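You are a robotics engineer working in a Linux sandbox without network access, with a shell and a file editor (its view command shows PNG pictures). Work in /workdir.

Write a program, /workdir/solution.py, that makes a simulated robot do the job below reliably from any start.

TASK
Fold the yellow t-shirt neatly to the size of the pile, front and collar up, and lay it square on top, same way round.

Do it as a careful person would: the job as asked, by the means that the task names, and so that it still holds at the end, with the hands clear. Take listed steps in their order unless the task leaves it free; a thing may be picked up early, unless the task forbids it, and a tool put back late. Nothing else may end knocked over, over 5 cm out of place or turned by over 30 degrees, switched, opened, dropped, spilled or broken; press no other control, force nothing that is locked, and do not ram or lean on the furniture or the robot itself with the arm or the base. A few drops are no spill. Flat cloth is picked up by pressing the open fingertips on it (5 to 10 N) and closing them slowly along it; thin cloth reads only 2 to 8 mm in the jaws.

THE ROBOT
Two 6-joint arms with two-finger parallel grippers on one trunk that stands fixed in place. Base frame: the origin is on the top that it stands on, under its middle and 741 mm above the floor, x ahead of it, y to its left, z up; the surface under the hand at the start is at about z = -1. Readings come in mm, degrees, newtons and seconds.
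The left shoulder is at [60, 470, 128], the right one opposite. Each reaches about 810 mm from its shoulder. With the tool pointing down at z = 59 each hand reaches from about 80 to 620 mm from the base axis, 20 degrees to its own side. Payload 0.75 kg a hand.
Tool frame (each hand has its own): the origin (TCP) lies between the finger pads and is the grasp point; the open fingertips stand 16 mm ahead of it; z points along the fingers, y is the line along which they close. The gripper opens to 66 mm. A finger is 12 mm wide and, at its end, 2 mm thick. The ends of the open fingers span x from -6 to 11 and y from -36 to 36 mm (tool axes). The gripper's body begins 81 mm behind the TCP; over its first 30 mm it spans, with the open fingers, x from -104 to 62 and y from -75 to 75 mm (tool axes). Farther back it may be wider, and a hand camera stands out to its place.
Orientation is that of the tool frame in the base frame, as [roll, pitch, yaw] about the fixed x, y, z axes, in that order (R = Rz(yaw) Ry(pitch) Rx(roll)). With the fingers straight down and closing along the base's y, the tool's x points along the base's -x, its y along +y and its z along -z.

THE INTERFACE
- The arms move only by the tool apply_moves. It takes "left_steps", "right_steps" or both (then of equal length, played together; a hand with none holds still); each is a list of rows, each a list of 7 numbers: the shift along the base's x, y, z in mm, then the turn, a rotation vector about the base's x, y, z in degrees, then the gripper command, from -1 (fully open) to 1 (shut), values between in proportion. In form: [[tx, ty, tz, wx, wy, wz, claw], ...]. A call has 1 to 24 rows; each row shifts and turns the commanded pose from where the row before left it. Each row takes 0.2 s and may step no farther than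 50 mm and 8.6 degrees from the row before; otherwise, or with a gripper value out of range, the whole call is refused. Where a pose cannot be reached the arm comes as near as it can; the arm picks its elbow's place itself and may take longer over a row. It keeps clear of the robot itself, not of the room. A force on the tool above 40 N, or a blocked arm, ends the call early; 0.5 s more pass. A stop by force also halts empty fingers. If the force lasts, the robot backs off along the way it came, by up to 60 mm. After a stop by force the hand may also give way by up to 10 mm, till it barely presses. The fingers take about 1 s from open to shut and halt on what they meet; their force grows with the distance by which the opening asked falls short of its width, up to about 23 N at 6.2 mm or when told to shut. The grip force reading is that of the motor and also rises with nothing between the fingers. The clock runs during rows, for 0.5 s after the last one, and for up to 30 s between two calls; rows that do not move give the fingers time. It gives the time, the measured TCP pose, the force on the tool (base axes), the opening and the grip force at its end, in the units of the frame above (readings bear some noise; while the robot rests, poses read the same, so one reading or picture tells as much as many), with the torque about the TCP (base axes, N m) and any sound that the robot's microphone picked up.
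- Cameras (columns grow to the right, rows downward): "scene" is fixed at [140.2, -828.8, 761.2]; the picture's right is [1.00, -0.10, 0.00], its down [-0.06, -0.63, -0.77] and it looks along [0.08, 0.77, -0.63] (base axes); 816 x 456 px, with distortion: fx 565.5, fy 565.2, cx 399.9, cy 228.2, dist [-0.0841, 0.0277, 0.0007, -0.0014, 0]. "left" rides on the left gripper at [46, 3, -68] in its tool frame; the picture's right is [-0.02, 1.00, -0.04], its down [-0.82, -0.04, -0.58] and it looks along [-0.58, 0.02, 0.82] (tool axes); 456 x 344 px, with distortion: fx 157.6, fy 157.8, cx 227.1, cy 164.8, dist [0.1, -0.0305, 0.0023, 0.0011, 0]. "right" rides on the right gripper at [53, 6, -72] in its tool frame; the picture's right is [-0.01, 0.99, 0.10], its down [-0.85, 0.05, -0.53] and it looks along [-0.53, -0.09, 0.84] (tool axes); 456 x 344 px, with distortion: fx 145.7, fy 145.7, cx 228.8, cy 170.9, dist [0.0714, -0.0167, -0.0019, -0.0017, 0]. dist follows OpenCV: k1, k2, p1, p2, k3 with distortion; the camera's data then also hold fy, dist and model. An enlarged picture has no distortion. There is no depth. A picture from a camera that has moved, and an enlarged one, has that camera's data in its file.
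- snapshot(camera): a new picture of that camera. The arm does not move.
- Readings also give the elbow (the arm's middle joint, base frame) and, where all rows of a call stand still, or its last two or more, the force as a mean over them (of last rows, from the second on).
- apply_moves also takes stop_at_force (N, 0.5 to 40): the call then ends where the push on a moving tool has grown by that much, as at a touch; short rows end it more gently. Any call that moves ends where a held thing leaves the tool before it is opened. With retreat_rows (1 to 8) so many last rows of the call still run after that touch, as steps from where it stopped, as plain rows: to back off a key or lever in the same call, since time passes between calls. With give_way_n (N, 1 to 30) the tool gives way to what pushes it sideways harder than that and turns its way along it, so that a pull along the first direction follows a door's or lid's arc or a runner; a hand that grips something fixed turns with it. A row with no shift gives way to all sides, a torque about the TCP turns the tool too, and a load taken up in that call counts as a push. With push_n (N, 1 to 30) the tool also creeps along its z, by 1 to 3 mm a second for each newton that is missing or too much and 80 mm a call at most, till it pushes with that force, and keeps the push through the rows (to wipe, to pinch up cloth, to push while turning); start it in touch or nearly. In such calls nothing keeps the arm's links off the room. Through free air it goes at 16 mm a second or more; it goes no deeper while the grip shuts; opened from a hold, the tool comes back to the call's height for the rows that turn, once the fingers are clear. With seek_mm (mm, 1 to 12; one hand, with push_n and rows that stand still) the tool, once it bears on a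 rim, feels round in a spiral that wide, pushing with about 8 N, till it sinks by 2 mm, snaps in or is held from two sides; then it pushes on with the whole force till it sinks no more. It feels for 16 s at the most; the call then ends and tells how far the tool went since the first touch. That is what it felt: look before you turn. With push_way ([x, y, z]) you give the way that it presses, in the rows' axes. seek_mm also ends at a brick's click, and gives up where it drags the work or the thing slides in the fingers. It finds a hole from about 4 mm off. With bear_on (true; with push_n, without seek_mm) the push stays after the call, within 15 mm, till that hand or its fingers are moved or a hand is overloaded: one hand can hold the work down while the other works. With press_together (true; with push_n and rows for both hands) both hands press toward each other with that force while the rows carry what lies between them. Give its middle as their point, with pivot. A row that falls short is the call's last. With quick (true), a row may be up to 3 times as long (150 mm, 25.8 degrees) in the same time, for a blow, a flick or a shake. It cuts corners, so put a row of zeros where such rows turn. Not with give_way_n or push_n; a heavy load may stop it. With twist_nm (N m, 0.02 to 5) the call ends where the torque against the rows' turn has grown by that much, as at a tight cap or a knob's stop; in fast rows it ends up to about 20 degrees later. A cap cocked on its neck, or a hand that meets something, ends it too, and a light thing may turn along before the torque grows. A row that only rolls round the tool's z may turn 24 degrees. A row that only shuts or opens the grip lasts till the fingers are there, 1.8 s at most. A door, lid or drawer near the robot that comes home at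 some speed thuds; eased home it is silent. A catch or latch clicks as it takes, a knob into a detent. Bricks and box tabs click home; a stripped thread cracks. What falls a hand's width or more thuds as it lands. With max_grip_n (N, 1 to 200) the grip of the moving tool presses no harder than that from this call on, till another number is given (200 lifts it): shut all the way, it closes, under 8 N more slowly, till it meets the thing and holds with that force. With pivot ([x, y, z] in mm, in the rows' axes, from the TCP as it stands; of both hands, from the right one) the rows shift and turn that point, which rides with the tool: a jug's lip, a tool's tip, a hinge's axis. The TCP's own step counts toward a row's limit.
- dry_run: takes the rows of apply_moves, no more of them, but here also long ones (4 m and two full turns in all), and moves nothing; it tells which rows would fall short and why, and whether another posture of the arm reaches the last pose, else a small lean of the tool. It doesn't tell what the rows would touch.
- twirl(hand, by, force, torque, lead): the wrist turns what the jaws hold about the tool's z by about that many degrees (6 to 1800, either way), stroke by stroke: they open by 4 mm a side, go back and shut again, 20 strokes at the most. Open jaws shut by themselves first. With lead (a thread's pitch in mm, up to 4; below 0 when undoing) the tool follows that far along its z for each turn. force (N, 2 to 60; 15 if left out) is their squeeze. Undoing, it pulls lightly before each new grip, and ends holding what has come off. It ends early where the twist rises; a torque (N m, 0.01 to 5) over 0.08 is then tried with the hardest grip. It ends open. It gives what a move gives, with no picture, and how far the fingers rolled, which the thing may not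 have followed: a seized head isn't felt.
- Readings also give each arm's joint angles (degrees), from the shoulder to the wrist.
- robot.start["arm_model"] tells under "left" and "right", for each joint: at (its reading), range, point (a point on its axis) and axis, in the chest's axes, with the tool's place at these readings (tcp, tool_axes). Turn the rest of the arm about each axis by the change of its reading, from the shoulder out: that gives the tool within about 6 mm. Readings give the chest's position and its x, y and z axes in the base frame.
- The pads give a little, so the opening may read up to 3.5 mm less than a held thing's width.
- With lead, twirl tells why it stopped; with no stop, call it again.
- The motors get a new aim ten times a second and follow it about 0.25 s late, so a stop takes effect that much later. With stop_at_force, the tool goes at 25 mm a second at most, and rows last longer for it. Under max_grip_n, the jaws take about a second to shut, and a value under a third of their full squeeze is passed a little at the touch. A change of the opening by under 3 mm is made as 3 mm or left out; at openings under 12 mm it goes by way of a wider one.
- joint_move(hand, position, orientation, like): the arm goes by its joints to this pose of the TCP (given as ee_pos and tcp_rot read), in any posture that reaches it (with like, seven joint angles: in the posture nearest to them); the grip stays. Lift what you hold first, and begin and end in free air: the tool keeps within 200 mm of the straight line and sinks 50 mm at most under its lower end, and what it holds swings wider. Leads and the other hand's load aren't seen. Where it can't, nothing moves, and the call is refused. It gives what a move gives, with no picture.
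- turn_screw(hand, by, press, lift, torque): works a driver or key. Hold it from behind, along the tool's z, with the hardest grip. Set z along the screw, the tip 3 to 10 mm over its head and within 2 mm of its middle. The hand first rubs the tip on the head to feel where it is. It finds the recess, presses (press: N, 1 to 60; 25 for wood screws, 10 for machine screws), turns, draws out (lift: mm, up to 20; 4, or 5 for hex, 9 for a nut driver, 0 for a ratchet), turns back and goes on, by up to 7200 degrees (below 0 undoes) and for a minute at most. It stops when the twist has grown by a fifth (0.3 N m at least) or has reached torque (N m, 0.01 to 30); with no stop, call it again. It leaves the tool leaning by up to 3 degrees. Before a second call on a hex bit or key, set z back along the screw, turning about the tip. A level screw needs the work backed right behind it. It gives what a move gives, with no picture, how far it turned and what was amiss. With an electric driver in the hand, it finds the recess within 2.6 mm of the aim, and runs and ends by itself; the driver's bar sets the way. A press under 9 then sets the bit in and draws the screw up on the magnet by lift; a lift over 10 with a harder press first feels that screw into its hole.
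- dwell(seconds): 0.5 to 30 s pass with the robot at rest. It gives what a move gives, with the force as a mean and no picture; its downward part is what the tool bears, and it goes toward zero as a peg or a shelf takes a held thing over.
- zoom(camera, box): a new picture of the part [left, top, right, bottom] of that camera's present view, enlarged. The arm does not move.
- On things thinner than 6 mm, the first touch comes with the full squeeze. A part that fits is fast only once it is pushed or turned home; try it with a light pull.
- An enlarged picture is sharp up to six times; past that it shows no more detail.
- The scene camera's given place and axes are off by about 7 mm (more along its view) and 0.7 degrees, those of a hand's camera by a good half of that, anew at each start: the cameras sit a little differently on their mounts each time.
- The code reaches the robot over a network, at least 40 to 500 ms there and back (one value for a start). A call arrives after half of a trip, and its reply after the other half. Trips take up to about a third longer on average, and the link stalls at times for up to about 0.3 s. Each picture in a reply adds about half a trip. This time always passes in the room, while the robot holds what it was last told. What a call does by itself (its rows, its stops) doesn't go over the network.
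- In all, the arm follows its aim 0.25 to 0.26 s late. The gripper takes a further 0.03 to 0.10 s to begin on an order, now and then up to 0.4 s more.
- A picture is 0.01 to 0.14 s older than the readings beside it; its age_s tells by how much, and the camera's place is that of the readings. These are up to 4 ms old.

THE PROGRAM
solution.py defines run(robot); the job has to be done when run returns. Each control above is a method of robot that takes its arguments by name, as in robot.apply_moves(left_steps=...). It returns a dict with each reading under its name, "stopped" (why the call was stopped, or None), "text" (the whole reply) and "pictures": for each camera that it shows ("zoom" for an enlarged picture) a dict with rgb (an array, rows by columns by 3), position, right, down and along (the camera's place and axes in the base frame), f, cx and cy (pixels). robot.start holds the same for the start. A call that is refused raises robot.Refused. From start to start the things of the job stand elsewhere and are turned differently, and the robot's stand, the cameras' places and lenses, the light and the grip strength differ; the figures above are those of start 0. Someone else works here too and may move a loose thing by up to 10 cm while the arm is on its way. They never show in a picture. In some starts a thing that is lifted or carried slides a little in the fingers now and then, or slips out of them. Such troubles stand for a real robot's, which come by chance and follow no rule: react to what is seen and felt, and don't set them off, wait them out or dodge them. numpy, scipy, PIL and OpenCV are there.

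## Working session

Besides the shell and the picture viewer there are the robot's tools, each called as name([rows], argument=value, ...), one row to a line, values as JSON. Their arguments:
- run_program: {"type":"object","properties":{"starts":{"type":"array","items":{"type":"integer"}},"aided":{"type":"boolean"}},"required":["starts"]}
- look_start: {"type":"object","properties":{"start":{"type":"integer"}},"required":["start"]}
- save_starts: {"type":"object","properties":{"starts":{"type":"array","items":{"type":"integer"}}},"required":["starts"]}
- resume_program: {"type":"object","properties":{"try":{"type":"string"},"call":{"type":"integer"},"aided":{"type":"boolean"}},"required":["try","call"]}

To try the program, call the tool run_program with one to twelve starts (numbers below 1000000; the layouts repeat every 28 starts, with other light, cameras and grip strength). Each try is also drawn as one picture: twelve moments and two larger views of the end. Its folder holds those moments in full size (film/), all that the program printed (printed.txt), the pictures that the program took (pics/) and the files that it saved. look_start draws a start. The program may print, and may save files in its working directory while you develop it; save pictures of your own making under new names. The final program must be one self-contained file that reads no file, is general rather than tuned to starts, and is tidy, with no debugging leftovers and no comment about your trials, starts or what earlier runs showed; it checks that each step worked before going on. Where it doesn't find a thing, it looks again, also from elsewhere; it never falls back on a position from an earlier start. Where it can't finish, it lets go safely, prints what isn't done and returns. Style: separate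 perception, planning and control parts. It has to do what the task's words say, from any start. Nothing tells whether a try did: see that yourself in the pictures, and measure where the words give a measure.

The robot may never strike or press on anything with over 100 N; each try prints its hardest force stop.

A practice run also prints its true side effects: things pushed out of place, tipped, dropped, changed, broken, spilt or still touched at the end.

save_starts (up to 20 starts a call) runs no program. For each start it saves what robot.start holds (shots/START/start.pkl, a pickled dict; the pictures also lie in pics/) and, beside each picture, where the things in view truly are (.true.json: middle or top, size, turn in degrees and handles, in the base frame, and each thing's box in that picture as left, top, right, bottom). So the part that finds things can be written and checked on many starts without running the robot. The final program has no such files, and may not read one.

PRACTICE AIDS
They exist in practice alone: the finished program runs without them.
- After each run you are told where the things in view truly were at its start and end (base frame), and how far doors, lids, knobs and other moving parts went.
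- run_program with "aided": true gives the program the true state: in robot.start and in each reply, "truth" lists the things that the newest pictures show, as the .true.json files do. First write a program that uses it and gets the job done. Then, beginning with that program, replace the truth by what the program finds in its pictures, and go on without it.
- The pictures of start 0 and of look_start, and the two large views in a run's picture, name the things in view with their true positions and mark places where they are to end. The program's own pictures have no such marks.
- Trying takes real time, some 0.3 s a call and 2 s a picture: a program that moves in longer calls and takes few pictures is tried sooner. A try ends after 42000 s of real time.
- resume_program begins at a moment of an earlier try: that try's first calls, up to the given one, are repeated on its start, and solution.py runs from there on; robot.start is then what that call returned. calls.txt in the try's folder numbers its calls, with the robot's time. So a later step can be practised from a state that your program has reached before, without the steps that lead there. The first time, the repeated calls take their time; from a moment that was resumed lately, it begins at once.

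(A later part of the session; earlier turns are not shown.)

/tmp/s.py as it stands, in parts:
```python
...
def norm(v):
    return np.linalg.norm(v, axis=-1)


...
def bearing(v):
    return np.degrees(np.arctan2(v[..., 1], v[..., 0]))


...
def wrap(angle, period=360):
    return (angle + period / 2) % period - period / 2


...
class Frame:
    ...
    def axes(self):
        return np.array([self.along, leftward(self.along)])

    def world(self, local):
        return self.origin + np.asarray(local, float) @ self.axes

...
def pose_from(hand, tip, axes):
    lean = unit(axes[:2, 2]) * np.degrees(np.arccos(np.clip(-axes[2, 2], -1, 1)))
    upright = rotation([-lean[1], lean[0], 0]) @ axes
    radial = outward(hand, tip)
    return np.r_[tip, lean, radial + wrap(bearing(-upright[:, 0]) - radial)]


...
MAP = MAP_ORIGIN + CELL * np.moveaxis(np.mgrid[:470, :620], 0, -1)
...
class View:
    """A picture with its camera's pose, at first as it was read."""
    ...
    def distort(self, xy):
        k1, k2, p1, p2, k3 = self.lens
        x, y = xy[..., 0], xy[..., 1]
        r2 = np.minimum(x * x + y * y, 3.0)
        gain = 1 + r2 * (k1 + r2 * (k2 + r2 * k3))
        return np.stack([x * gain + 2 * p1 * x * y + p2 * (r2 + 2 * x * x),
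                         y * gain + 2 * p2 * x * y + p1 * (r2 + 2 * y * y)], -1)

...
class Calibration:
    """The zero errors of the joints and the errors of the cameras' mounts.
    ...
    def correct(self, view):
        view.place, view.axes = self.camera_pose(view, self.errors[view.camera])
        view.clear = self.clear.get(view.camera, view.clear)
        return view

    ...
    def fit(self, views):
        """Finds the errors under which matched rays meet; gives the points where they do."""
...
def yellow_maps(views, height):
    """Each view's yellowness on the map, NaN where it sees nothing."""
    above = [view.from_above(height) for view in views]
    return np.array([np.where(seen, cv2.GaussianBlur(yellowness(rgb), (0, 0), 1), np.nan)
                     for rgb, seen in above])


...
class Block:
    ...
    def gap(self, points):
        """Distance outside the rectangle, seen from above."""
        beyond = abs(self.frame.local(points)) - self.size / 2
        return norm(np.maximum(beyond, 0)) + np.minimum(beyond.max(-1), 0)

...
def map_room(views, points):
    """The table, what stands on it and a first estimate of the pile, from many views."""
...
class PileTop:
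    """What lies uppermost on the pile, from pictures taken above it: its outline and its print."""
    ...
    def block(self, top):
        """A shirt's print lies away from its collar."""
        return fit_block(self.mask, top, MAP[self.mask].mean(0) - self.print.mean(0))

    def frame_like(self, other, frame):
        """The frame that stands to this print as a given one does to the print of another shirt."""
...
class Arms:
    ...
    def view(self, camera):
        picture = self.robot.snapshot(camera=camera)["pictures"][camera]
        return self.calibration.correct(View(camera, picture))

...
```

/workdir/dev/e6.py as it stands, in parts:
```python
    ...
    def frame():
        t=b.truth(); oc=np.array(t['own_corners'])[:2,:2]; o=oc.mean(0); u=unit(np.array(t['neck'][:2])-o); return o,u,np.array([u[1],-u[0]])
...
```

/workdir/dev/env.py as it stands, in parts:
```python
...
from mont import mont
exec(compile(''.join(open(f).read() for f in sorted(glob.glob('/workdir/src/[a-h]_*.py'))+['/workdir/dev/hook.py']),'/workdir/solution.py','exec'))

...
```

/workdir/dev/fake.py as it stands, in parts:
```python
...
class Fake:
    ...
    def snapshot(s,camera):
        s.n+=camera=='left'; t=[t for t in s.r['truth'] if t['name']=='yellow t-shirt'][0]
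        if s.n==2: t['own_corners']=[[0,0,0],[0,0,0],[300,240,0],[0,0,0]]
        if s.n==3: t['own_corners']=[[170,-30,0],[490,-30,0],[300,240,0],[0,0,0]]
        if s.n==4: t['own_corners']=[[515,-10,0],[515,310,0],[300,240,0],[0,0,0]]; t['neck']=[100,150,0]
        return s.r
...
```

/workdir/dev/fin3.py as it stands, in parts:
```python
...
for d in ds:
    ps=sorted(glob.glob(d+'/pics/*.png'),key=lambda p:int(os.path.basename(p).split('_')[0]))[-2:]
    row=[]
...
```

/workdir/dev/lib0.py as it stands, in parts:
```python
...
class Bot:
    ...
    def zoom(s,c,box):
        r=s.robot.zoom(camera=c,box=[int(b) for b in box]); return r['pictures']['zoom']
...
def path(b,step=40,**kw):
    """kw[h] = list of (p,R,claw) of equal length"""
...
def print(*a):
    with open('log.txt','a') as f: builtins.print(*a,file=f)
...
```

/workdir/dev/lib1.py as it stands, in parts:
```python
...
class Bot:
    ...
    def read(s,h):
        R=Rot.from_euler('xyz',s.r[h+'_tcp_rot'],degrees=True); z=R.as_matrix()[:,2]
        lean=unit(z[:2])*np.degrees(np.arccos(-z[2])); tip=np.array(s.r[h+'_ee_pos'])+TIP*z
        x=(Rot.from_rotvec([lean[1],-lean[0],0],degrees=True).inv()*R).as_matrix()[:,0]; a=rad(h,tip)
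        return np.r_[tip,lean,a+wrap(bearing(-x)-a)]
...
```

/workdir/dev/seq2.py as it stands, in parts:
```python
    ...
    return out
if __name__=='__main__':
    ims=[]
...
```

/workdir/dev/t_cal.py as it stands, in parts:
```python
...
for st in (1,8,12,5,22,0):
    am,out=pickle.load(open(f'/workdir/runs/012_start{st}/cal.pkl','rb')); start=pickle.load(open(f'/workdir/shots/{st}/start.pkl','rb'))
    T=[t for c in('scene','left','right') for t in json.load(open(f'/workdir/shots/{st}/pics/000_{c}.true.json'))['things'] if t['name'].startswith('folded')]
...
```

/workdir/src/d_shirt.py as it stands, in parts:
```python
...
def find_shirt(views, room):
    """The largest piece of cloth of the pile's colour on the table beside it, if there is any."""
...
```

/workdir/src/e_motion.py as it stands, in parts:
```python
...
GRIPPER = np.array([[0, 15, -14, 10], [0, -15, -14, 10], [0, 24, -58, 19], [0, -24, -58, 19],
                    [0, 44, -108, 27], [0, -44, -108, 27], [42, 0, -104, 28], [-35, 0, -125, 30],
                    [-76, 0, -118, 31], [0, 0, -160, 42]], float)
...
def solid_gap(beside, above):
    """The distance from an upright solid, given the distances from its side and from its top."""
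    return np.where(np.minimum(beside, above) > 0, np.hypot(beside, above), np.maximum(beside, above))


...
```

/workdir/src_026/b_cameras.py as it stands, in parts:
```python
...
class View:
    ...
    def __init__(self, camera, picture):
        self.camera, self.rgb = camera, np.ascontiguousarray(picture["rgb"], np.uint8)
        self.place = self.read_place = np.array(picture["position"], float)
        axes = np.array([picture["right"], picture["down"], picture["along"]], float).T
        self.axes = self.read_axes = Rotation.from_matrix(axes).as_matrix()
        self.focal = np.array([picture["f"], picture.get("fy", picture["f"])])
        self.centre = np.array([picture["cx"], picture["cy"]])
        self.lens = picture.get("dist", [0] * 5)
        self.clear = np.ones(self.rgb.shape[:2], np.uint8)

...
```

```bash
cd /workdir; cat shots/107/pics/000_scene.true.json | head -c 2500; echo; cat > dev/meas.py <<'EOF'
import sys,glob,os,json,pickle
from multiprocessing import Pool
exec(compile(''.join(open(f).read() for f in sorted(glob.glob('/workdir/src/[a-h]_*.py'))),'sol','exec'))
cv2.setNumThreads(1)
def load(p):
    j=json.load(open(p[:-4]+'.json')); j['rgb']=cv2.imread(p)[...,::-1]
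    return View(os.path.basename(p)[:-4].split('_')[1],j)
def pics(d): return sorted([p for p in glob.glob(d+'/pics/*.png') if not os.path.basename(p).startswith('000')],key=lambda p:int(os.path.basename(p).split('_')[0]))
def setup(d):
    n=d.split('start')[-1]; cache=d+'/cal.pkl'
    start=pickle.load(open(f'/workdir/shots/{n}/start.pkl','rb'))
    cal=Calibration(start); ps=pics(d)
    views=[load(p) for p in ps[:23]]
    if os.path.exists(cache):
        cal.errors,cal.clear,pts=pickle.load(open(cache,'rb')); [cal.correct(v) for v in views]
    else:
        pts=cal.fit(views); pickle.dump((cal.errors,cal.clear,pts),open(cache,'wb'))
    room=map_room(views[1:],pts)
    top=PileTop([cal.correct(load(p)) for p in ps[23:25]],room,room.pile.top-6)
    room=replace(room,pile=top.block(room.pile.top),sample=top)
    return cal,room,ps
def over_pile(cal,room,ps):
    out=[]
    for i,p in enumerate(ps[23:],23):
        j=json.load(open(p[:-4]+'.json')); q=np.array(j['position'])
        if abs(q[2]-room.pile.top-420)<30 and norm(q[:2]-room.pile.frame.origin)<45: out.append(i)
    return [(a,b) for a,b in zip(out,out[1:]) if b==a+1]
def rect(view,F,h,half=170):
    g=np.moveaxis(np.mgrid[half:-half:-1.,half:-half:-1.],0,-1); w=F.world(g)
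    local=(np.dstack([w,np.full(w.shape[:2],h)])-view.place)@view.axes
    px=view.centre+view.focal*view.distort(local[...,:2]/np.maximum(local[...,2:],1e-3))
    return cv2.remap(view.rgb,px.astype(np.float32),None,cv2.INTER_CUBIC)[...,::-1].copy()
def one(d):
    cal,room,ps=setup(d); P=room.pile
    prs=over_pile(cal,room,ps)
    last=[cal.correct(load(p)) for p in ps[-2:]]
    prev=[cal.correct(load(p)) for p in (ps[prs[-2][0]],ps[prs[-2][1]])]
    t0=PileTop(prev,room,P.top-6); B=t0.block(P.top); room=replace(room,pile=B,sample=t0)
    top=PileTop(last,room,P.top+20); l=B.frame.local(MAP[top.mask]); ov=np.r_[l.max(0),-l.min(0)]-[114.5,94.5]*2
    sc,F=top.frame_like(t0,B.frame)
    txt=f"{d[-8:]} pile {B.size.round()} moved {P.frame.local(B.frame.origin).round()} {wrap(bearing(B.frame.along)-bearing(P.frame.along)):.0f}deg over(collar,left,fold,right) {ov.round()} size-{(ov[:2]+ov[2:]).round()} print angle {wrap(bearing(F.along)-bearing(B.frame.along)):.0f} off {B.frame.local(F.origin).round()} looks {len(prs)}"
    ims=[rect(prev[0],B.frame,P.top-6),rect(last[0],B.frame,P.top+20)]
    for im in ims:
        cv2.rectangle(im,(170-95,170-115),(170+95,170+115),(0,0,255),1); cv2.rectangle(im,(170-120,170-140),(170+120,170+140),(255,255,255),1)
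    t=np.hstack(ims); cv2.putText(t,d.split('start')[-1],(5,22),0,0.7,(0,0,255),2)
    return txt,t
if __name__=='__main__':
    ds=sorted(glob.glob(f'/workdir/runs/{sys.argv[1]}_start*'),key=lambda d:int(d.split('start')[-1]))
    with Pool(4) as pool: R=pool.map(one,ds)
    for t,_ in R: print(t)
    T=[t for _,t in R]
    while len(T)%3: T.append(T[0]*0)
    cv2.imwrite('/workdir/pics/meas.png',np.vstack([np.hstack(T[i:i+3]) for i in range(0,len(T),3)]))
EOF
nproc; time python dev/meas.py 027
```

```text
{"time_s": 0.0, "things": [{"name": "yellow t-shirt", "centre": [155.0, 224.0, 23.0], "corners": [[106.0, 136.0, 28.0], [267.0, 150.0, 4.0], [170.0, 337.0, 5.0], [39.0, 241.0, 2.0]], "top_z": 70.0, "own_corners": [[173.0, 220.0, -2.0], [130.0, 271.0, -2.0], [103.0, 303.0, 2.0], [232.0, 162.0, -2.0]], "lies_open": 0.24, "neck": [135.0, 337.0, -2.0], "box": [193, 270, 328, 376]}, {"name": "picnic flask", "centre": [370.0, -749.0, 83.0], "size": [57.0, 57.0, 172.0], "yaw": -84.0, "tilt": 0, "foot_top_z": [-3.0, 169.0], "box": [758, 221, 781, 256]}, {"name": "picnic beaker", "centre": [276.0, -760.0, 38.0], "size": [57.0, 57.0, 82.0], "yaw": -84.0, "tilt": 0, "foot_top_z": [-3.0, 79.0], "box": [761, 243, 807, 289]}, {"name": "paper plates box", "centre": [682.0, -704.0, 157.0], "size": [200.0, 80.0, 200.0], "yaw": -76.0, "tilt": 0, "foot_top_z": [57.0, 257.0], "box": [642, 53, 766, 156]}, {"name": "folded yellow t-shirt", "centre": [146.0, -253.0, 49.0], "size": [189.0, 229.0, 21.0], "yaw": -76.0, "tilt": 0, "foot_top_z": [38.0, 59.0], "box": [472, 265, 606, 375]}, {"name": "folded yellow t-shirt", "centre": [157.0, -247.0, 28.0], "size": [189.0, 229.0, 21.0], "yaw": -75.0, "tilt": 0, "foot_top_z": [15.0, 40.0], "box": [470, 289, 601, 379]}, {"name": "price sign", "centre":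 [605.0, -189.0, 48.0], "size": [150.0, 52.0, 103.0], "yaw": -110.0, "tilt": 0, "foot_top_z": [-3.0, 100.0], "box": [447, 136, 514, 189]}, {"name": "folded yellow t-shirt", "centre": [150.0, -244.0, 7.0], "size": [189.0, 229.0, 21.0], "yaw": -77.0, "tilt": 0, "foot_top_z": [-5.0, 19.0], "box": [468, 296, 597, 388]}, {"name": "picnic beaker", "centre": [182.0, -771.0, 38.0], "size": [57.0, 57.0, 82.0], "yaw": -84.0, "tilt": 0, "foot_top_z": [-3.0, 79.0], "box": [787, 279, 825, 328]}]}
2
start100 pile [221. 185.] moved [0. 0.] -0deg over(collar,left,fold,right) [-1.  3. -1.  8.] size-[-2. 11.] print angle -4 off [  9. -15.] looks 3
start101 pile [228. 189.] moved [-1.  1.] -4deg over(collar,left,fold,right) [-2.  2. 11.  7.] size-[9. 9.] print angle 1 off [10.  4.] looks 7
start102 pile [225. 186.] moved [-1. -2.] -2deg over(collar,left,fold,right) [-6. -8. 10.  8.] size-[4. 0.] print angle -3 off [  1. -14.] looks 6
start103 pile [223. 186.] moved [-0. -3.] -0deg over(collar,left,fold,right) [-9.  2.  9.  5.] size-[0. 7.] print angle 2 off [-2. -0.] looks 4
start104 pile [222. 187.] moved [-0. -1.] 0deg over(collar,left,fold,right) [ 1.  9.  8. -3.] size-[9. 7.] print angle 0 off [ 6. -2.] looks 3
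start105 pile [221. 187.] moved [ 0. -0.] 0deg over(collar,left,fold,right) [-8.  5.  5. 16.] size-[-3. 22.] print angle 0 off [-2. -4.] looks 3
start106 pile [222. 186.] moved [-0.  0.] -0deg over(collar,left,fold,right) [ 2.  1. -0.  5.] size-[2. 7.] print angle 0 off [ 8. -2.] looks 3
start107 pile [252. 200.] moved [-10.   2.] -9deg over(collar,left,fold,right) [ 7. -0.  3. 21.] size-[10. 21.] print angle 10 off [37. -4.] looks 6
start108 pile [225. 187.] moved [0. 0.] -0deg over(collar,left,fold,right) [ 1. -4.  6.  4.] size-[ 7. -0.] print angle -2 off [ 6. -4.] looks 4
start109 pile [224. 186.] moved [-0. -3.] -2deg over(collar,left,fold,right) [-6. -8.  8.  5.] size-[ 2. -3.] print angle -3 off [ 4. -4.] looks 8
start110 pile [222. 187.] moved [-0.  0.] -0deg over(collar,left,fold,right) [ 2.  1.  9. -1.] size-[12.  0.] print angle -2 off [16. -7.] looks 4
start111 pile [221. 186.] moved [-3. -4.] -3deg over(collar,left,fold,right) [-6.  5.  6. -1.] size-[-0.  4.] print angle -1 off [ 4. -8.] looks 5
real	1m33.952s
user	2m56.649s
sys	0m4.970s
```

View /workdir/pics/meas.png

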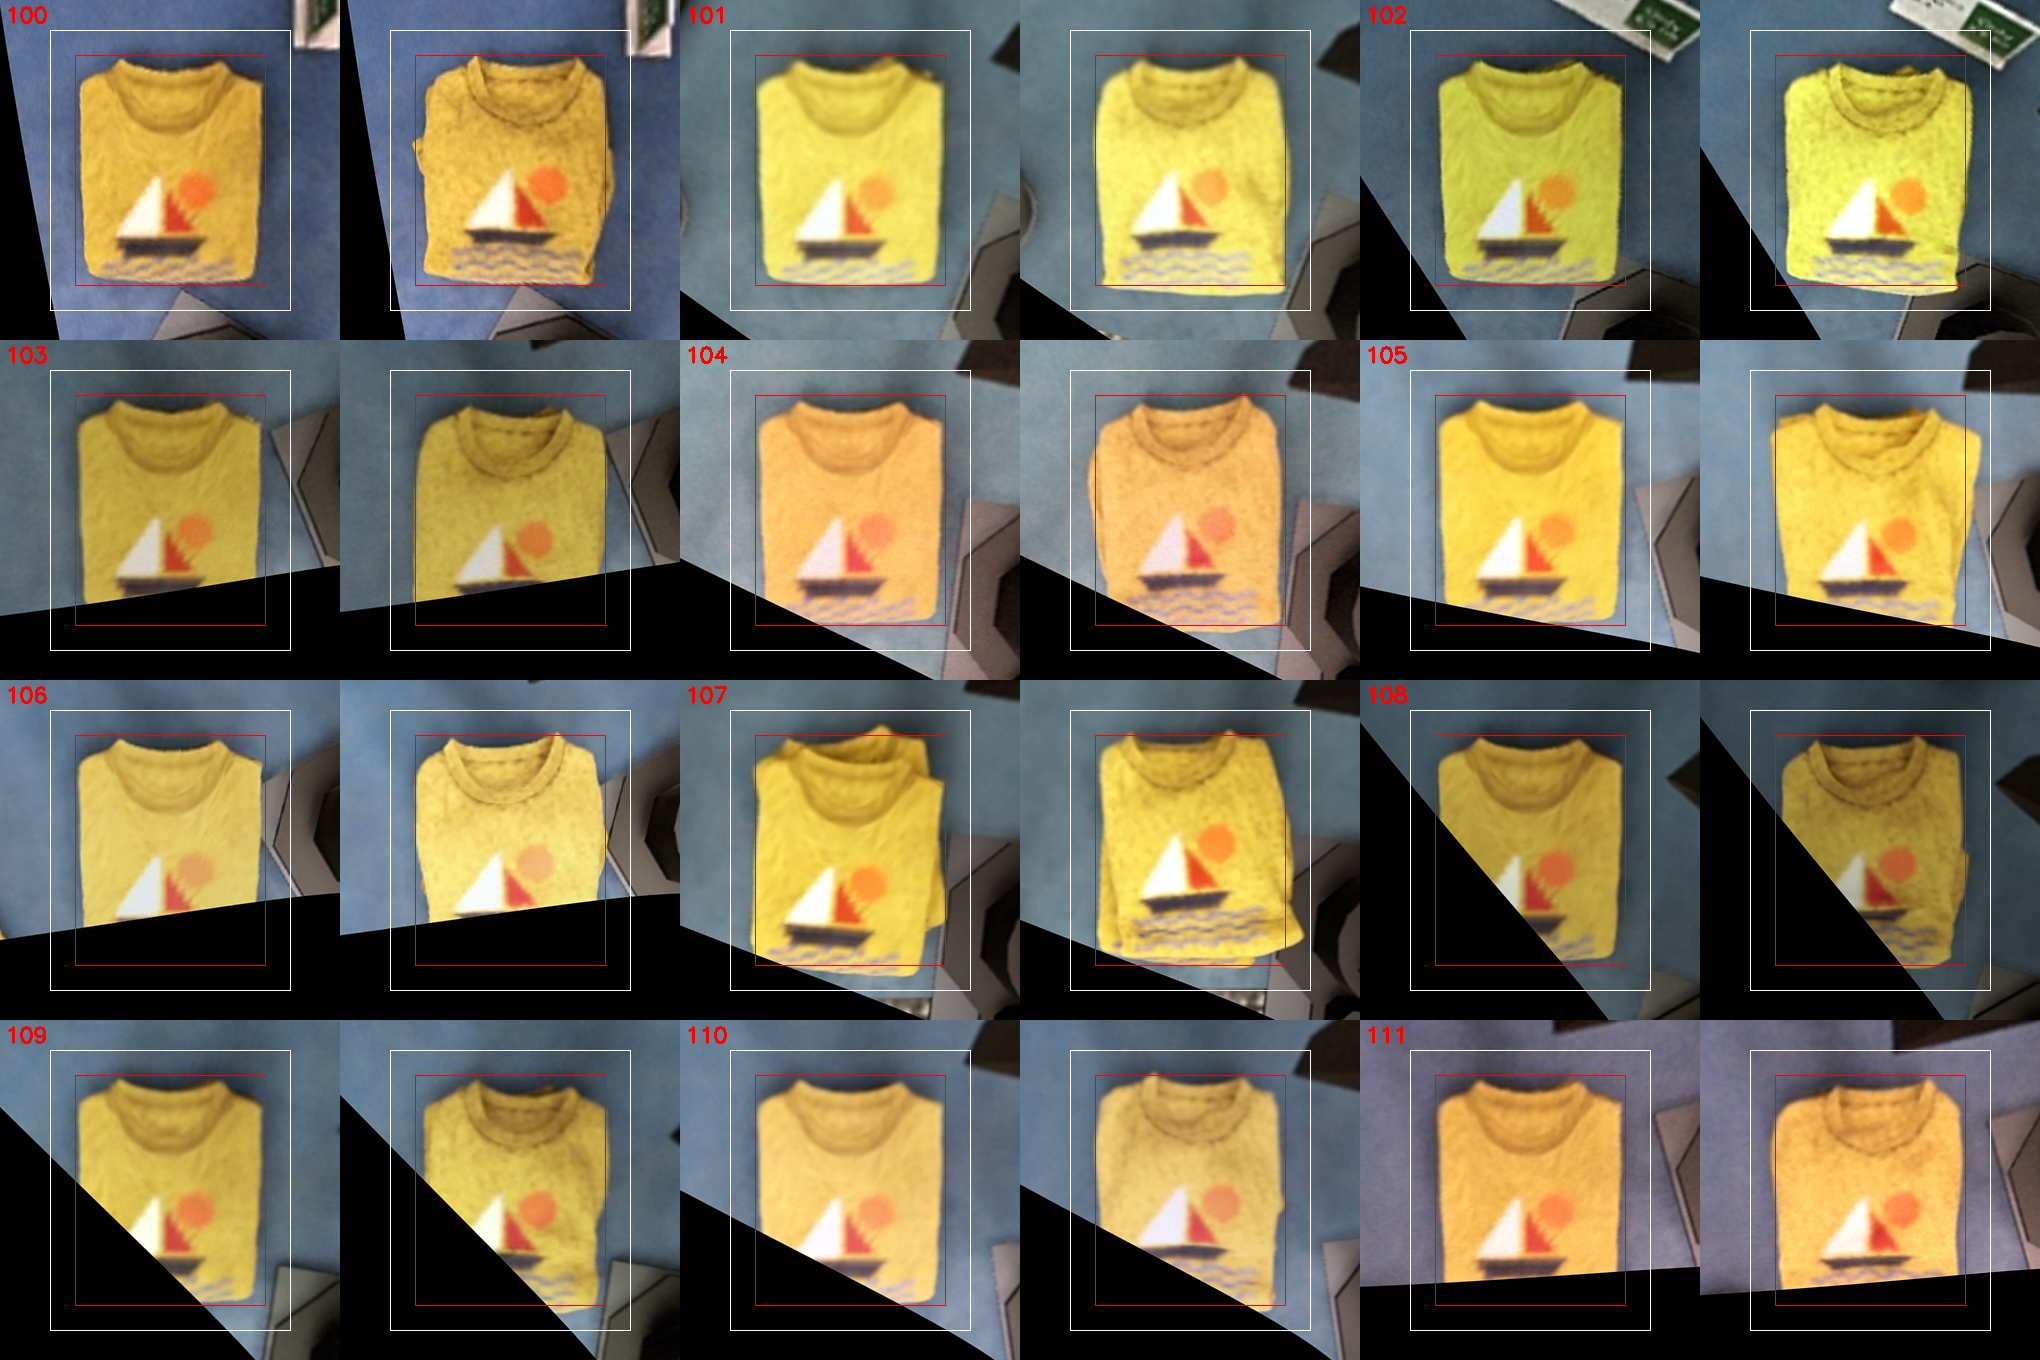

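```bash
cd /workdir; cat > dev/when.py <<'EOF'
from meas import *
d=f'/workdir/runs/{sys.argv[1]}_start{sys.argv[2]}'
cal,room,ps=setup(d); P=room.pile
class T: pass
prev=None
for p in ps[23:]:
    v=cal.correct(load(p))
    if v.place[2]<330: 
        print(os.path.basename(p),'   close at',v.place.round(),'gap',P.gap(v.place).round()); continue
    if v.camera!='right': continue
    t=T(); t.yellow=np.nan_to_num(yellow_maps([v],P.top-6)[0])
    sc,F=PileTop.frame_like(t,room.sample,P.frame)
    print(os.path.basename(p),v.place.round(),'%.2f'%sc,P.frame.local(F.origin).round(),wrap(bearing(F.along)-bearing(P.frame.along)).round())
EOF
cd dev; python when.py 027 107 | awk '{printf "%s\n",$0}' | cut -c1-90 | head -190
```

```text
058_right.png [ 139. -256.  472.] 1.00 [0. 0.] 0.0
060_right.png [ 146. -247.  476.] 1.00 [0. 0.] 0.0
071_right.png [ 300. -186.  425.] 0.00 [-79. -30.] -24.0
074_right.png [ 291. -227.  465.] 0.68 [ 3. 16.] 18.0
078_left.png    close at [100. 323. 143.] gap 475.0
079_right.png    close at [209.  80. 108.] gap 215.0
094_right.png [ 301. -182.  416.] 0.00 [-79. -30.] -24.0
098_right.png [ 289. -229.  470.] 0.67 [ 5. 18.] 24.0
101_left.png    close at [161. 229. 128.] gap 370.0
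102_right.png    close at [286. -94. 136.] gap 73.0
118_right.png [ 309. -185.  415.] 0.00 [-79. -30.] -24.0
121_right.png [ 288. -228.  470.] 0.68 [ 3. 13.] 14.0
125_left.png    close at [168. 330. 131.] gap 468.0
126_right.png    close at [ 245. -111.  136.] gap 30.0
142_right.png [ 304. -186.  423.] 0.00 [-79. -30.] -24.0
145_right.png [ 289. -228.  470.] 0.80 [-20.  19.] -7.0
149_left.png    close at [146.  44. 128.] gap 193.0
150_right.png    close at [408. -67. 126.] gap 194.0
164_right.png [ 301. -188.  424.] 0.00 [-79. -30.] -24.0
167_right.png [ 288. -228.  471.] 0.77 [-18.  20.] -5.0
170_left.png    close at [269. 359. 129.] gap 496.0
171_right.png    close at [252. -50. 136.] gap 88.0
185_right.png [ 305. -187.  416.] 0.00 [-79. -30.] -24.0
188_right.png [ 287. -229.  468.] 0.77 [-20.  19.] -7.0
191_left.png    close at [162. 241. 128.] gap 381.0
192_right.png    close at [225. -70. 135.] gap 65.0
206_right.png [ 301. -187.  416.] 0.00 [-79. -30.] -24.0
209_right.png [ 287. -228.  470.] 0.74 [-18.  20.] -5.0
214_right.png    close at [454. -92. 121.] gap 231.0
226_left.png    close at [123. -77.  87.] gap 82.0
236_left.png    close at [120. -78.  84.] gap 82.0
246_right.png [ 141. -258.  473.] 1.00 [-18.  12.] -12.0
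248_right.png [ 146. -247.  477.] 1.00 [-18.   9.] -14.0
251_right.png [ 301. -188.  427.] 0.00 [-79. -30.] -24.0
254_right.png [ 291. -228.  467.] 0.80 [-20.  19.] -7.0
257_left.png    close at [510. 271. 129.] gap 496.0
258_right.png    close at [123. -75. 113.] gap 84.0
269_right.png [ 302. -185.  419.] 0.00 [-79. -30.] -24.0
272_right.png [ 287. -229.  471.] 0.77 [-22.  16.] -10.0
276_left.png    close at [282. 245. 130.] gap 384.0
277_right.png    close at [ 385. -115.  136.] gap 159.0
293_right.png [ 303. -184.  417.] 0.00 [-79. -30.] -24.0
296_right.png [ 287. -229.  469.] 0.75 [-20.  17.] -8.0
299_left.png    close at [239. 303. 127.] gap 438.0
300_right.png    close at [131. -13. 137.] gap 142.0
315_right.png [ 303. -186.  418.] 0.00 [-79. -30.] -24.0
318_right.png [ 291. -228.  467.] 0.69 [-20.  17.] -7.0
323_right.png    close at [445. -87. 121.] gap 224.0
336_right.png    close at [146. -79. 139.] gap 74.0
348_left.png    close at [478. 246. 126.] gap 456.0
360_left.png    close at [175. 323. 130.] gap 460.0
371_right.png [ 304. -190.  423.] 0.00 [-79. -30.] -24.0
374_right.png [ 291. -227.  465.] 0.71 [-20.  17.] -8.0
377_left.png    close at [522.  92. 133.] gap 372.0
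378_right.png    close at [509. -64.  85.] gap 291.0
388_right.png [ 303. -188.  422.] 0.00 [-79. -30.] -24.0
391_right.png [ 292. -225.  467.] 0.72 [-22.  16.] -9.0
395_left.png    close at [101. 115. 129.] gap 273.0
407_right.png [ 299. -190.  425.] 0.00 [-79. -30.] -24.0
411_right.png [ 291. -227.  466.] 0.77 [-22.  16.] -10.0
414_left.png    close at [176. 165. 131.] gap 304.0
415_right.png    close at [482.   3.  66.] gap 291.0
428_right.png [ 306. -186.  413.] 0.00 [-79. -30.] -24.0
431_right.png [ 289. -229.  467.] 0.74 [-22.  16.] -9.0
434_left.png    close at [512. 324. 128.] gap 541.0
435_right.png    close at [365. -95. 138.] gap 144.0
449_right.png [ 306. -183.  416.] 0.00 [-79. -30.] -24.0
453_right.png [ 289. -228.  470.] 0.72 [-20.  17.] -8.0
456_left.png    close at [260. 251. 129.] gap 387.0
457_right.png    close at [374. -46. 132.] gap 172.0
473_right.png [ 305. -184.  417.] 0.00 [-79. -30.] -24.0
476_right.png [ 288. -229.  468.] 0.74 [-22.  16.] -9.0
479_left.png    close at [506. 251. 131.] gap 476.0
480_right.png    close at [ 302. -160.  135.] gap 67.0
494_right.png [ 304. -187.  418.] 0.00 [-79. -30.] -24.0
497_right.png [ 287. -229.  470.] 0.74 [-22.  16.] -10.0
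501_left.png    close at [251. 265. 130.] gap 401.0
502_right.png    close at [281. -86. 135.] gap 74.0
514_right.png [ 301. -186.  418.] 0.00 [-79. -30.] -24.0
517_right.png [ 287. -227.  469.] 0.74 [-22.  16.] -9.0
521_right.png    close at [443. -93. 124.] gap 220.0
533_left.png    close at [118. -79.  85.] gap 81.0
545_left.png    close at [481. 270. 118.] gap 478.0
557_left.png    close at [193. 348. 130.] gap 484.0
567_right.png [ 304. -186.  425.] 0.00 [-79. -30.] -24.0
570_right.png [ 291. -227.  467.] 0.74 [-22.  16.] -10.0
573_left.png    close at [542. 218. 110.] gap 473.0
574_right.png    close at [522. -50.  71.] gap 308.0
585_right.png [ 304. -187.  421.] 0.00 [-79. -30.] -24.0
588_right.png [ 292. -227.  465.] 0.74 [-22.  16.] -9.0
590_right.png [ 142. -254.  476.] 1.00 [-20.   9.] -14.0
592_right.png [ 144. -250.  479.] 1.00 [-21.   8.] -15.0
595_left.png    close at [328. 238.  85.] gap 387.0
596_right.png    close at [325. -38. 106.] gap 138.0
609_right.png [ 142. -256.  473.] 0.98 [ -1. -18.] -4.0
611_right.png [ 146. -245.  477.] 0.99 [ -3. -18.] -2.0
626_right.png [ 304. -185.  416.] 0.00 [-79. -30.] -24.0
629_right.png [ 291. -232.  469.] 0.80 [-20.  19.] -7.0
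632_left.png    close at [490. 191. 123.] gap 419.0
633_right.png    close at [224. 131. 136.] gap 265.0
643_left.png    close at [500. 192. 122.] gap 426.0
644_right.png    close at [228. 129. 148.] gap 264.0
656_right.png [ 307. -185.  424.] 0.00 [-79. -30.] -24.0
659_right.png [ 288. -228.  470.] 0.88 [-22.  16.] -10.0
662_left.png    close at [421. 329. 128.] gap 503.0
663_right.png    close at [430. -42. 111.] gap 224.0
682_right.png [ 303. -187.  424.] 0.00 [-79. -30.] -24.0
685_right.png [ 291. -226.  469.] 0.72 [-22.  16.] -9.0
688_left.png    close at [427. 307. 128.] gap 485.0
689_right.png    close at [154. -35. 114.] gap 115.0
699_right.png [ 297. -187.  421.] 0.00 [-79. -30.] -24.0
702_right.png [ 291. -228.  466.] 0.72 [-20.  17.] -8.0
706_left.png    close at [171.  16. 129.] gap 160.0
707_right.png    close at [367. -32. 129.] gap 174.0
723_right.png [ 306. -182.  421.] 0.00 [-79. -30.] -24.0
726_right.png [ 290. -227.  471.] 0.72 [-22.  16.] -9.0
729_left.png    close at [492. 287. 130.] gap 498.0
730_right.png    close at [303. -76. 134.] gap 97.0
743_right.png [ 300. -185.  423.] 0.00 [-79. -30.] -24.0
746_right.png [ 289. -228.  467.] 0.73 [-20.  17.] -8.0
749_left.png    close at [165.  60. 129.] gap 204.0
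750_right.png    close at [429. -44. 112.] gap 222.0
762_right.png [ 306. -184.  421.] 0.00 [-79. -30.] -24.0
765_right.png [ 288. -228.  470.] 0.74 [-20.  17.] -8.0
770_right.png    close at [450. -81. 118.] gap 230.0
782_left.png    close at [137. -63. 123.] gap 92.0
793_left.png    close at [482. 283. 122.] gap 490.0
804_left.png    close at [199. 355. 129.] gap 491.0
815_right.png [ 298. -189.  425.] 0.00 [-79. -30.] -24.0
818_right.png [ 290. -226.  466.] 0.71 [-20.  17.] -7.0
821_left.png    close at [543. 209. 119.] gap 468.0
822_right.png    close at [520. -51.  67.] gap 306.0
831_right.png [ 302. -188.  421.] 0.00 [-79. -30.] -24.0
834_right.png [ 293. -226.  465.] 0.74 [-22.  16.] -10.0
836_right.png [ 141. -254.  475.] 1.00 [-20.  11.] -13.0
838_right.png [ 144. -250.  476.] 1.00 [-21.   8.] -15.0
841_left.png    close at [323. 272.  85.] gap 418.0
842_right.png    close at [351.  -5. 106.] gap 180.0
854_right.png [ 140. -254.  474.] 0.98 [12.  1.] -4.0
856_right.png [ 146. -246.  477.] 0.98 [12. -1.] -3.0
```

```bash
cd /workdir/dev; cat > w2.py <<'EOF'
from meas import *
d='/workdir/runs/027_start107'
cal,room,ps=setup(d); room.table=-3
num=lambda p:int(os.path.basename(p).split('_')[0])
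vs=[cal.correct(load(p)) for p in ps if 117<=num(p)<=121]
sh=find_shirt(vs,room); print([c.place.round() for c in sh.corners])
for p in ps:
    if num(p) in (125,126):
        v=cal.correct(load(p)); shift,turn=cal.mounts[v.camera]; tool=v.axes@turn.T; tip=v.place-tool@shift
        pose=pose_from(v.camera,tip,tool); print(v.camera,pose.round(),room.pile.gap(tip))
        tip=tip.copy(); tip[2]=-3
        balls=tip+GRIPPER[:,:3]@tool.T
        print(np.c_[balls,solid_gap(room.pile.gap(balls),balls[:,2]-room.pile.top)-GRIPPER[:,3]].round())
print(room.pile)
ims=[cv2.resize(cv2.imread(d+f'/pics/{n}.png'),(684,516)) for n in ('121_right','126_right','145_right')]
f=cv2.imread(d+'/film/02_89s.png'); ims.append(cv2.resize(f,(684,516)))
cv2.imwrite('/workdir/pics/w2.png',np.vstack([np.hstack(ims[:2]),np.hstack(ims[2:])]))
EOF
python w2.py; sed -n 105,135p ../runs/027_start107/calls.txt | tr '\n' ';'
```

```text
[array([ 190., -109.]), array([270., -72.]), array([520., -57.]), array([545., 259.]), array([301., 306.]), array([216., 353.]), array([111., 175.]), array([108.,  97.])]
left [215. 342.  47.   0.   1.  15.] 476.84446639875097
[[211. 356.  11. 481.]
 [219. 327.  11. 452.]
 [209. 364.  55. 480.]
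 [222. 317.  55. 433.]
 [203. 382. 106. 493.]
 [227. 297. 104. 408.]
 [175. 328. 101. 440.]
 [249. 348. 122. 458.]
 [288. 360. 116. 471.]
 [215. 338. 157. 442.]]
right [193. -92.  50.  -1.  -0. 163.] 49.515485175325196
[[ 189. -107.   11.   27.]
 [ 198.  -78.   11.   52.]
 [ 187. -115.   55.   10.]
 [ 201.  -69.   55.   51.]
 [ 182. -134.  105.   24.]
 [ 208.  -50.  105.   73.]
 [ 235. -104.  100.   27.]
 [ 162.  -81.  122.   65.]
 [ 122.  -70.  116.   77.]
 [ 196.  -91.  157.   71.]]
Block(frame=Frame(origin=array([ 142.39862602, -253.23255144]), along=array([0.96771247, 0.25205671])), size=array([222.12519928, 186.70534108]), top=np.float64(55.674062581945606))
105 138.9 s snapshot;106 139.7 s snapshot;107 140.9 s apply_moves;108 141.7 s apply_moves;109 148.5 s apply_moves;110 154.4 s apply_moves;111 156.0 s apply_moves;112 156.8 s apply_moves;113 160.4 s apply_moves;114 166.9 s apply_moves;115 168.6 s apply_moves;116 170.8 s apply_moves;117 170.9 s snapshot;118 171.1 s snapshot;119 172.4 s apply_moves;120 172.5 s snapshot;121 172.7 s snapshot;122 176.2 s apply_moves;123 177.3 s apply_moves;124 177.4 s snapshot;125 178.1 s snapshot;126 179.4 s apply_moves;127 180.4 s apply_moves;128 183.0 s apply_moves;129 187.7 s apply_moves;130 188.6 s apply_moves;131 189.4 s apply_moves;132 193.9 s apply_moves;133 195.4 s apply_moves;134 197.0 s apply_moves;135 200.0 s apply_moves;
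```

View /workdir/pics/w2.png

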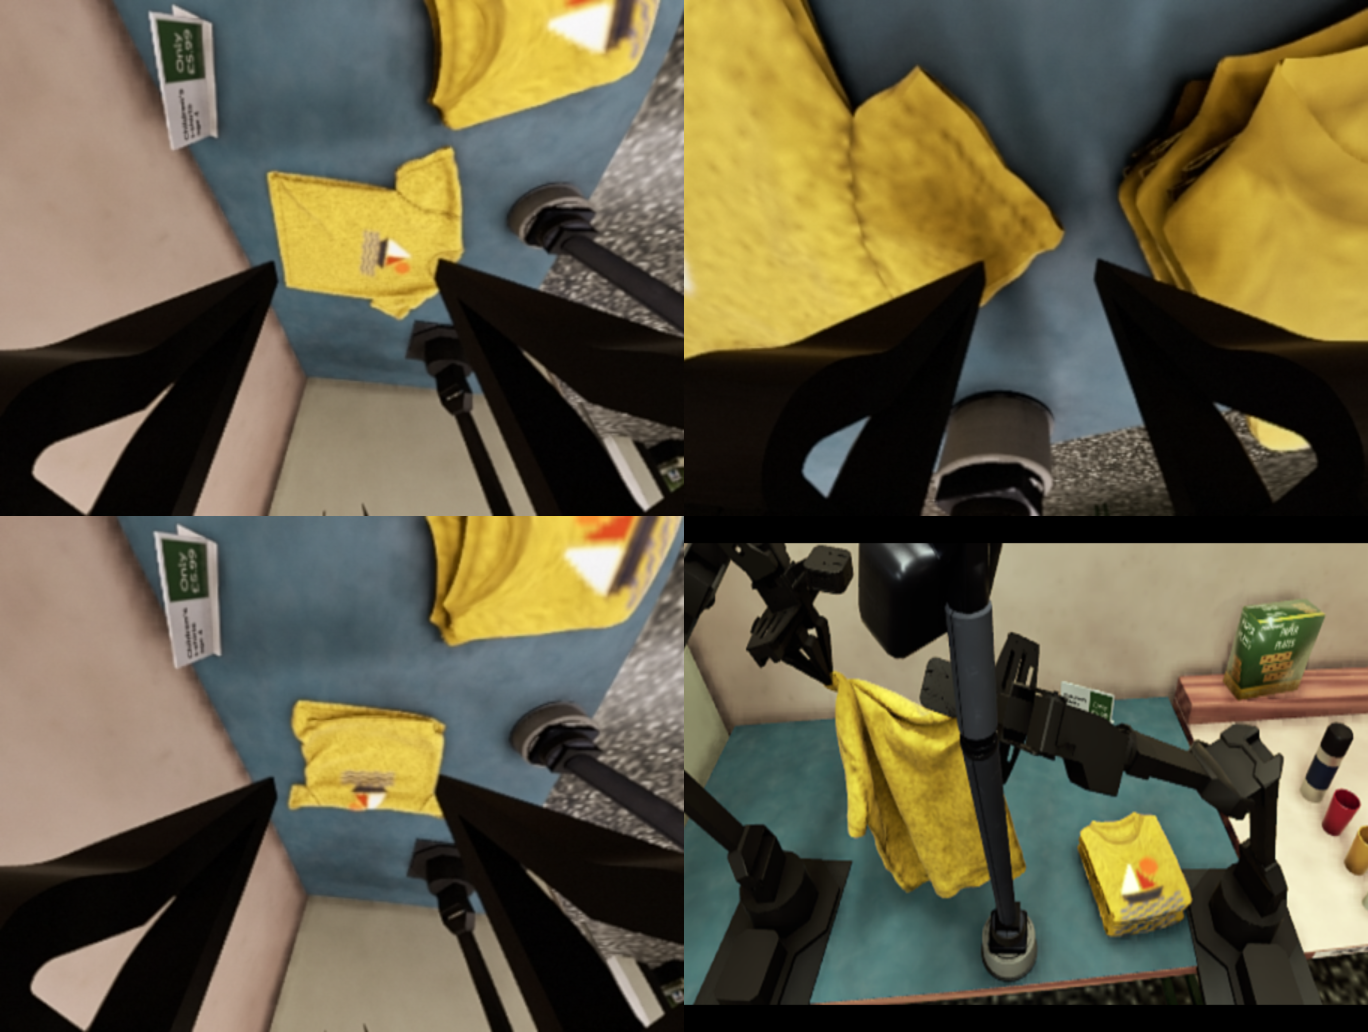

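```bash
cd /workdir; cp -r src src_027; cp solution.py dev/solution_027.py; cat > solution.py <<'EOF'
def run(robot):
    r = robot.snapshot(camera="scene")
    for k in ("right_ee_pos","right_tcp_rot","right_joint angles","right_elbow","left_ee_pos"):
        print(k, robot.start.get(k), r.get(k))
    for t in r.get("truth", []):
        if t["name"].startswith("folded"):
            print(t["centre"], t["yaw"])
EOF
```

```text
(no output)
```

resume_program(try="027_start107", call=131, aided=true)

```text
start 107: the program ran to its end; ended at 190 s after 1 calls; force stops 0; side effects: kids tee is still touched; picture: runs/029_start107/film.png
truly, at the start (base frame, mm): yellow t-shirt middle [155.0, 224.0, 23.0], its own corners (two of the hem, then the upper outer ends) [[173.0, 220.0, -2.0], [130.0, 271.0, -2.0], [103.0, 303.0, 2.0], [232.0, 162.0, -2.0]], the middle of its top edge [135.0, 337.0, -2.0], 24% lying open; picnic flask middle [370.0, -749.0, 83.0], turned -84.0 degrees; picnic beaker middle [276.0, -760.0, 38.0], turned -84.0 degrees; paper plates box middle [682.0, -704.0, 157.0], turned -76.0 degrees; folded yellow t-shirt middle [146.0, -253.0, 49.0], turned -76.0 degrees; folded yellow t-shirt middle [157.0, -247.0, 28.0], turned -75.0 degrees; price sign middle [605.0, -189.0, 48.0], turned -110.0 degrees; folded yellow t-shirt middle [150.0, -244.0, 7.0], turned -77.0 degrees; picnic beaker middle [182.0, -771.0, 38.0], turned -84.0 degrees
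truly, at the end (base frame, mm): yellow t-shirt middle [57.0, 178.0, 259.0], its own corners (two of the hem, then the upper outer ends) [[9.0, 245.0, 403.0], [31.0, 1.0, 434.0], [55.0, -20.0, 98.0], [10.0, 353.0, 188.0]], the middle of its top edge [72.0, 231.0, 72.0], 17% lying open
right_ee_pos [38.3, -3.1, 454.8] None
right_tcp_rot [159.5, -31.2, 124.2] None
right_joint angles [94.1, 15.5, 0.0, 29.2, -3.4, 98.7, 154.0] None
right_elbow [49.9, -332.9, 401.1] None
left_ee_pos [70.5, 295.2, 455.7] None
```

```bash
cd /workdir; python - <<'EOF'
import glob,os
d='runs/027_start107'
ps=sorted([os.path.basename(p) for p in glob.glob(d+'/pics/*.png') if '/000' not in p])
k=0
for l in open(d+'/calls.txt'):
    w=l.split()
    s=''
    if w[-1]=='snapshot': s=ps[k]; k+=1
    if w[0].isdigit() and 55<int(w[0])<135: print(l.strip(),s,end='; ')
print(len(ps),k)
EOF
```

```text
56 65.0 s apply_moves ; 57 67.7 s apply_moves ; 58 68.7 s apply_moves ; 59 70.5 s apply_moves ; 60 70.6 s snapshot 070_left.png; 61 70.7 s snapshot 071_right.png; 62 72.1 s apply_moves ; 63 72.2 s snapshot 073_left.png; 64 72.3 s snapshot 074_right.png; 65 76.0 s apply_moves ; 66 77.1 s apply_moves ; 67 77.2 s snapshot 078_left.png; 68 77.8 s snapshot 079_right.png; 69 79.2 s apply_moves ; 70 80.0 s apply_moves ; 71 82.9 s apply_moves ; 72 89.0 s apply_moves ; 73 89.9 s apply_moves ; 74 94.5 s apply_moves ; 75 100.6 s apply_moves ; 76 102.7 s apply_moves ; 77 104.4 s apply_moves ; 78 104.5 s snapshot 093_left.png; 79 104.7 s snapshot 094_right.png; 80 106.0 s apply_moves ; 81 106.1 s snapshot 097_left.png; 82 106.2 s snapshot 098_right.png; 83 109.5 s apply_moves ; 84 110.6 s apply_moves ; 85 110.7 s snapshot 101_left.png; 86 111.2 s snapshot 102_right.png; 87 112.7 s apply_moves ; 88 113.5 s apply_moves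 ; 89 116.0 s apply_moves ; 90 119.8 s apply_moves ; 91 120.7 s apply_moves ; 92 121.5 s apply_moves ; 93 122.4 s apply_moves ; 94 127.0 s apply_moves ; 95 128.4 s apply_moves ; 96 130.0 s apply_moves ; 97 131.9 s apply_moves ; 98 132.0 s snapshot 117_left.png; 99 132.2 s snapshot 118_right.png; 100 133.5 s apply_moves ; 101 133.6 s snapshot 120_left.png; 102 133.8 s snapshot 121_right.png; 103 137.8 s apply_moves ; 104 138.8 s apply_moves ; 105 138.9 s snapshot 125_left.png; 106 139.7 s snapshot 126_right.png; 107 140.9 s apply_moves ; 108 141.7 s apply_moves ; 109 148.5 s apply_moves ; 110 154.4 s apply_moves ; 111 156.0 s apply_moves ; 112 156.8 s apply_moves ; 113 160.4 s apply_moves ; 114 166.9 s apply_moves ; 115 168.6 s apply_moves ; 116 170.8 s apply_moves ; 117 170.9 s snapshot 141_left.png; 118 171.1 s snapshot 142_right.png; 119 172.4 s apply_moves ; 120 172.5 s snapshot 144_left.png; 121 172.7 s snapshot 145_right.png; 122 176.2 s apply_moves ; 123 177.3 s apply_moves ; 124 177.4 s snapshot 149_left.png; 125 178.1 s snapshot 150_right.png; 126 179.4 s apply_moves ; 127 180.4 s apply_moves ; 128 183.0 s apply_moves ; 129 187.7 s apply_moves ; 130 188.6 s apply_moves ; 131 189.4 s apply_moves ; 132 193.9 s apply_moves ; 133 195.4 s apply_moves ; 134 197.0 s apply_moves ; 223 223
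```

View /workdir/runs/029_start107/film.png

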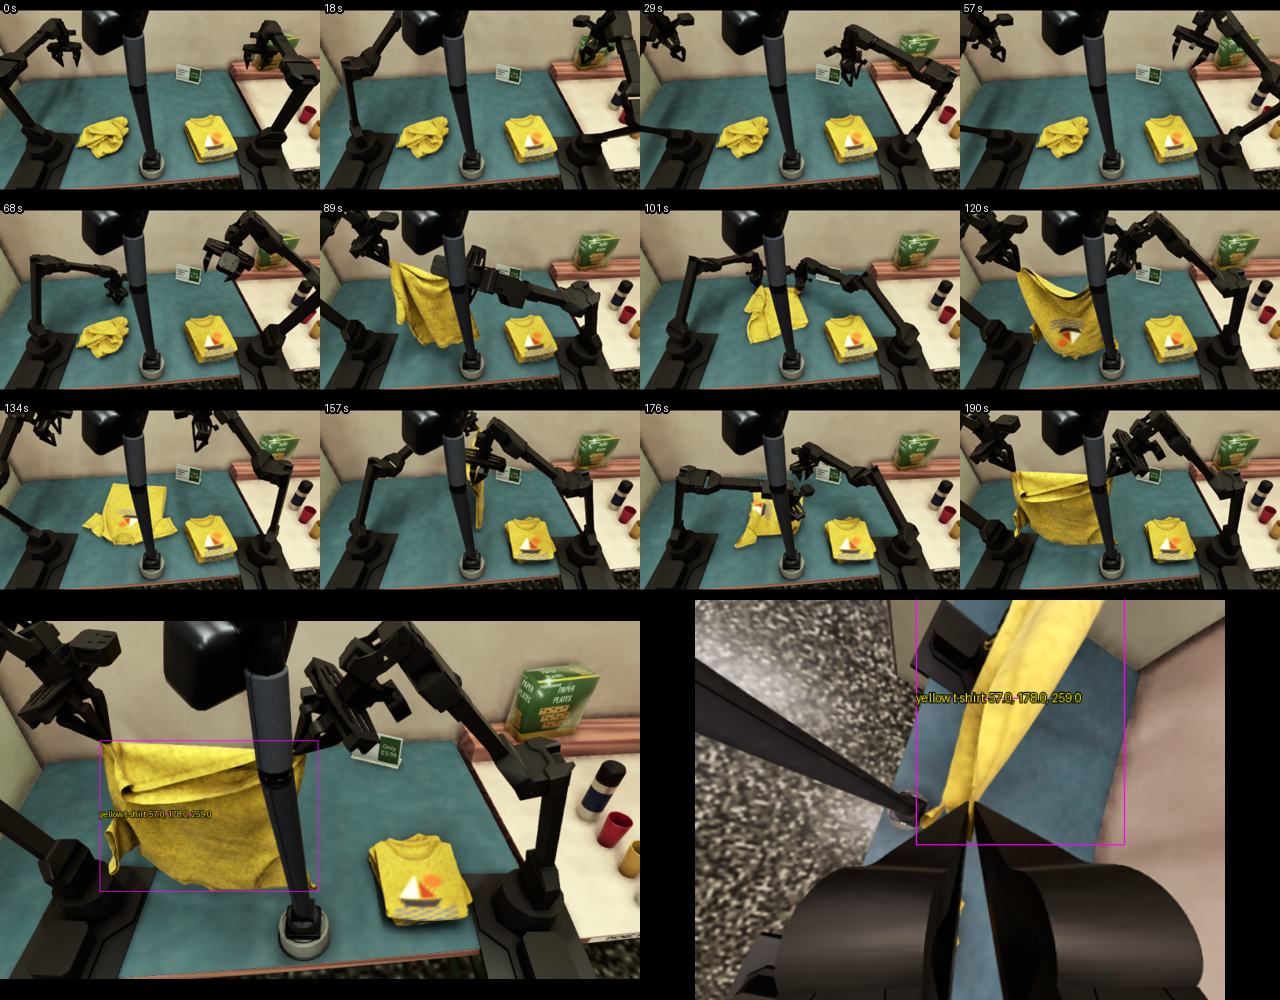

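```bash
cd /workdir; cat > solution.py <<'EOF'
def run(robot):
    print(robot.start["text"][:1500])
    r = robot.snapshot(camera="scene")
    for t in r.get("truth", []):
        if t["name"].startswith("folded"):
            print(t["centre"], t["yaw"], t["tilt"])
    robot.zoom(camera="scene", box=[380,200,640,400])
    robot.snapshot(camera="right")
    robot.snapshot(camera="left")
EOF
```

```text
(no output)
```

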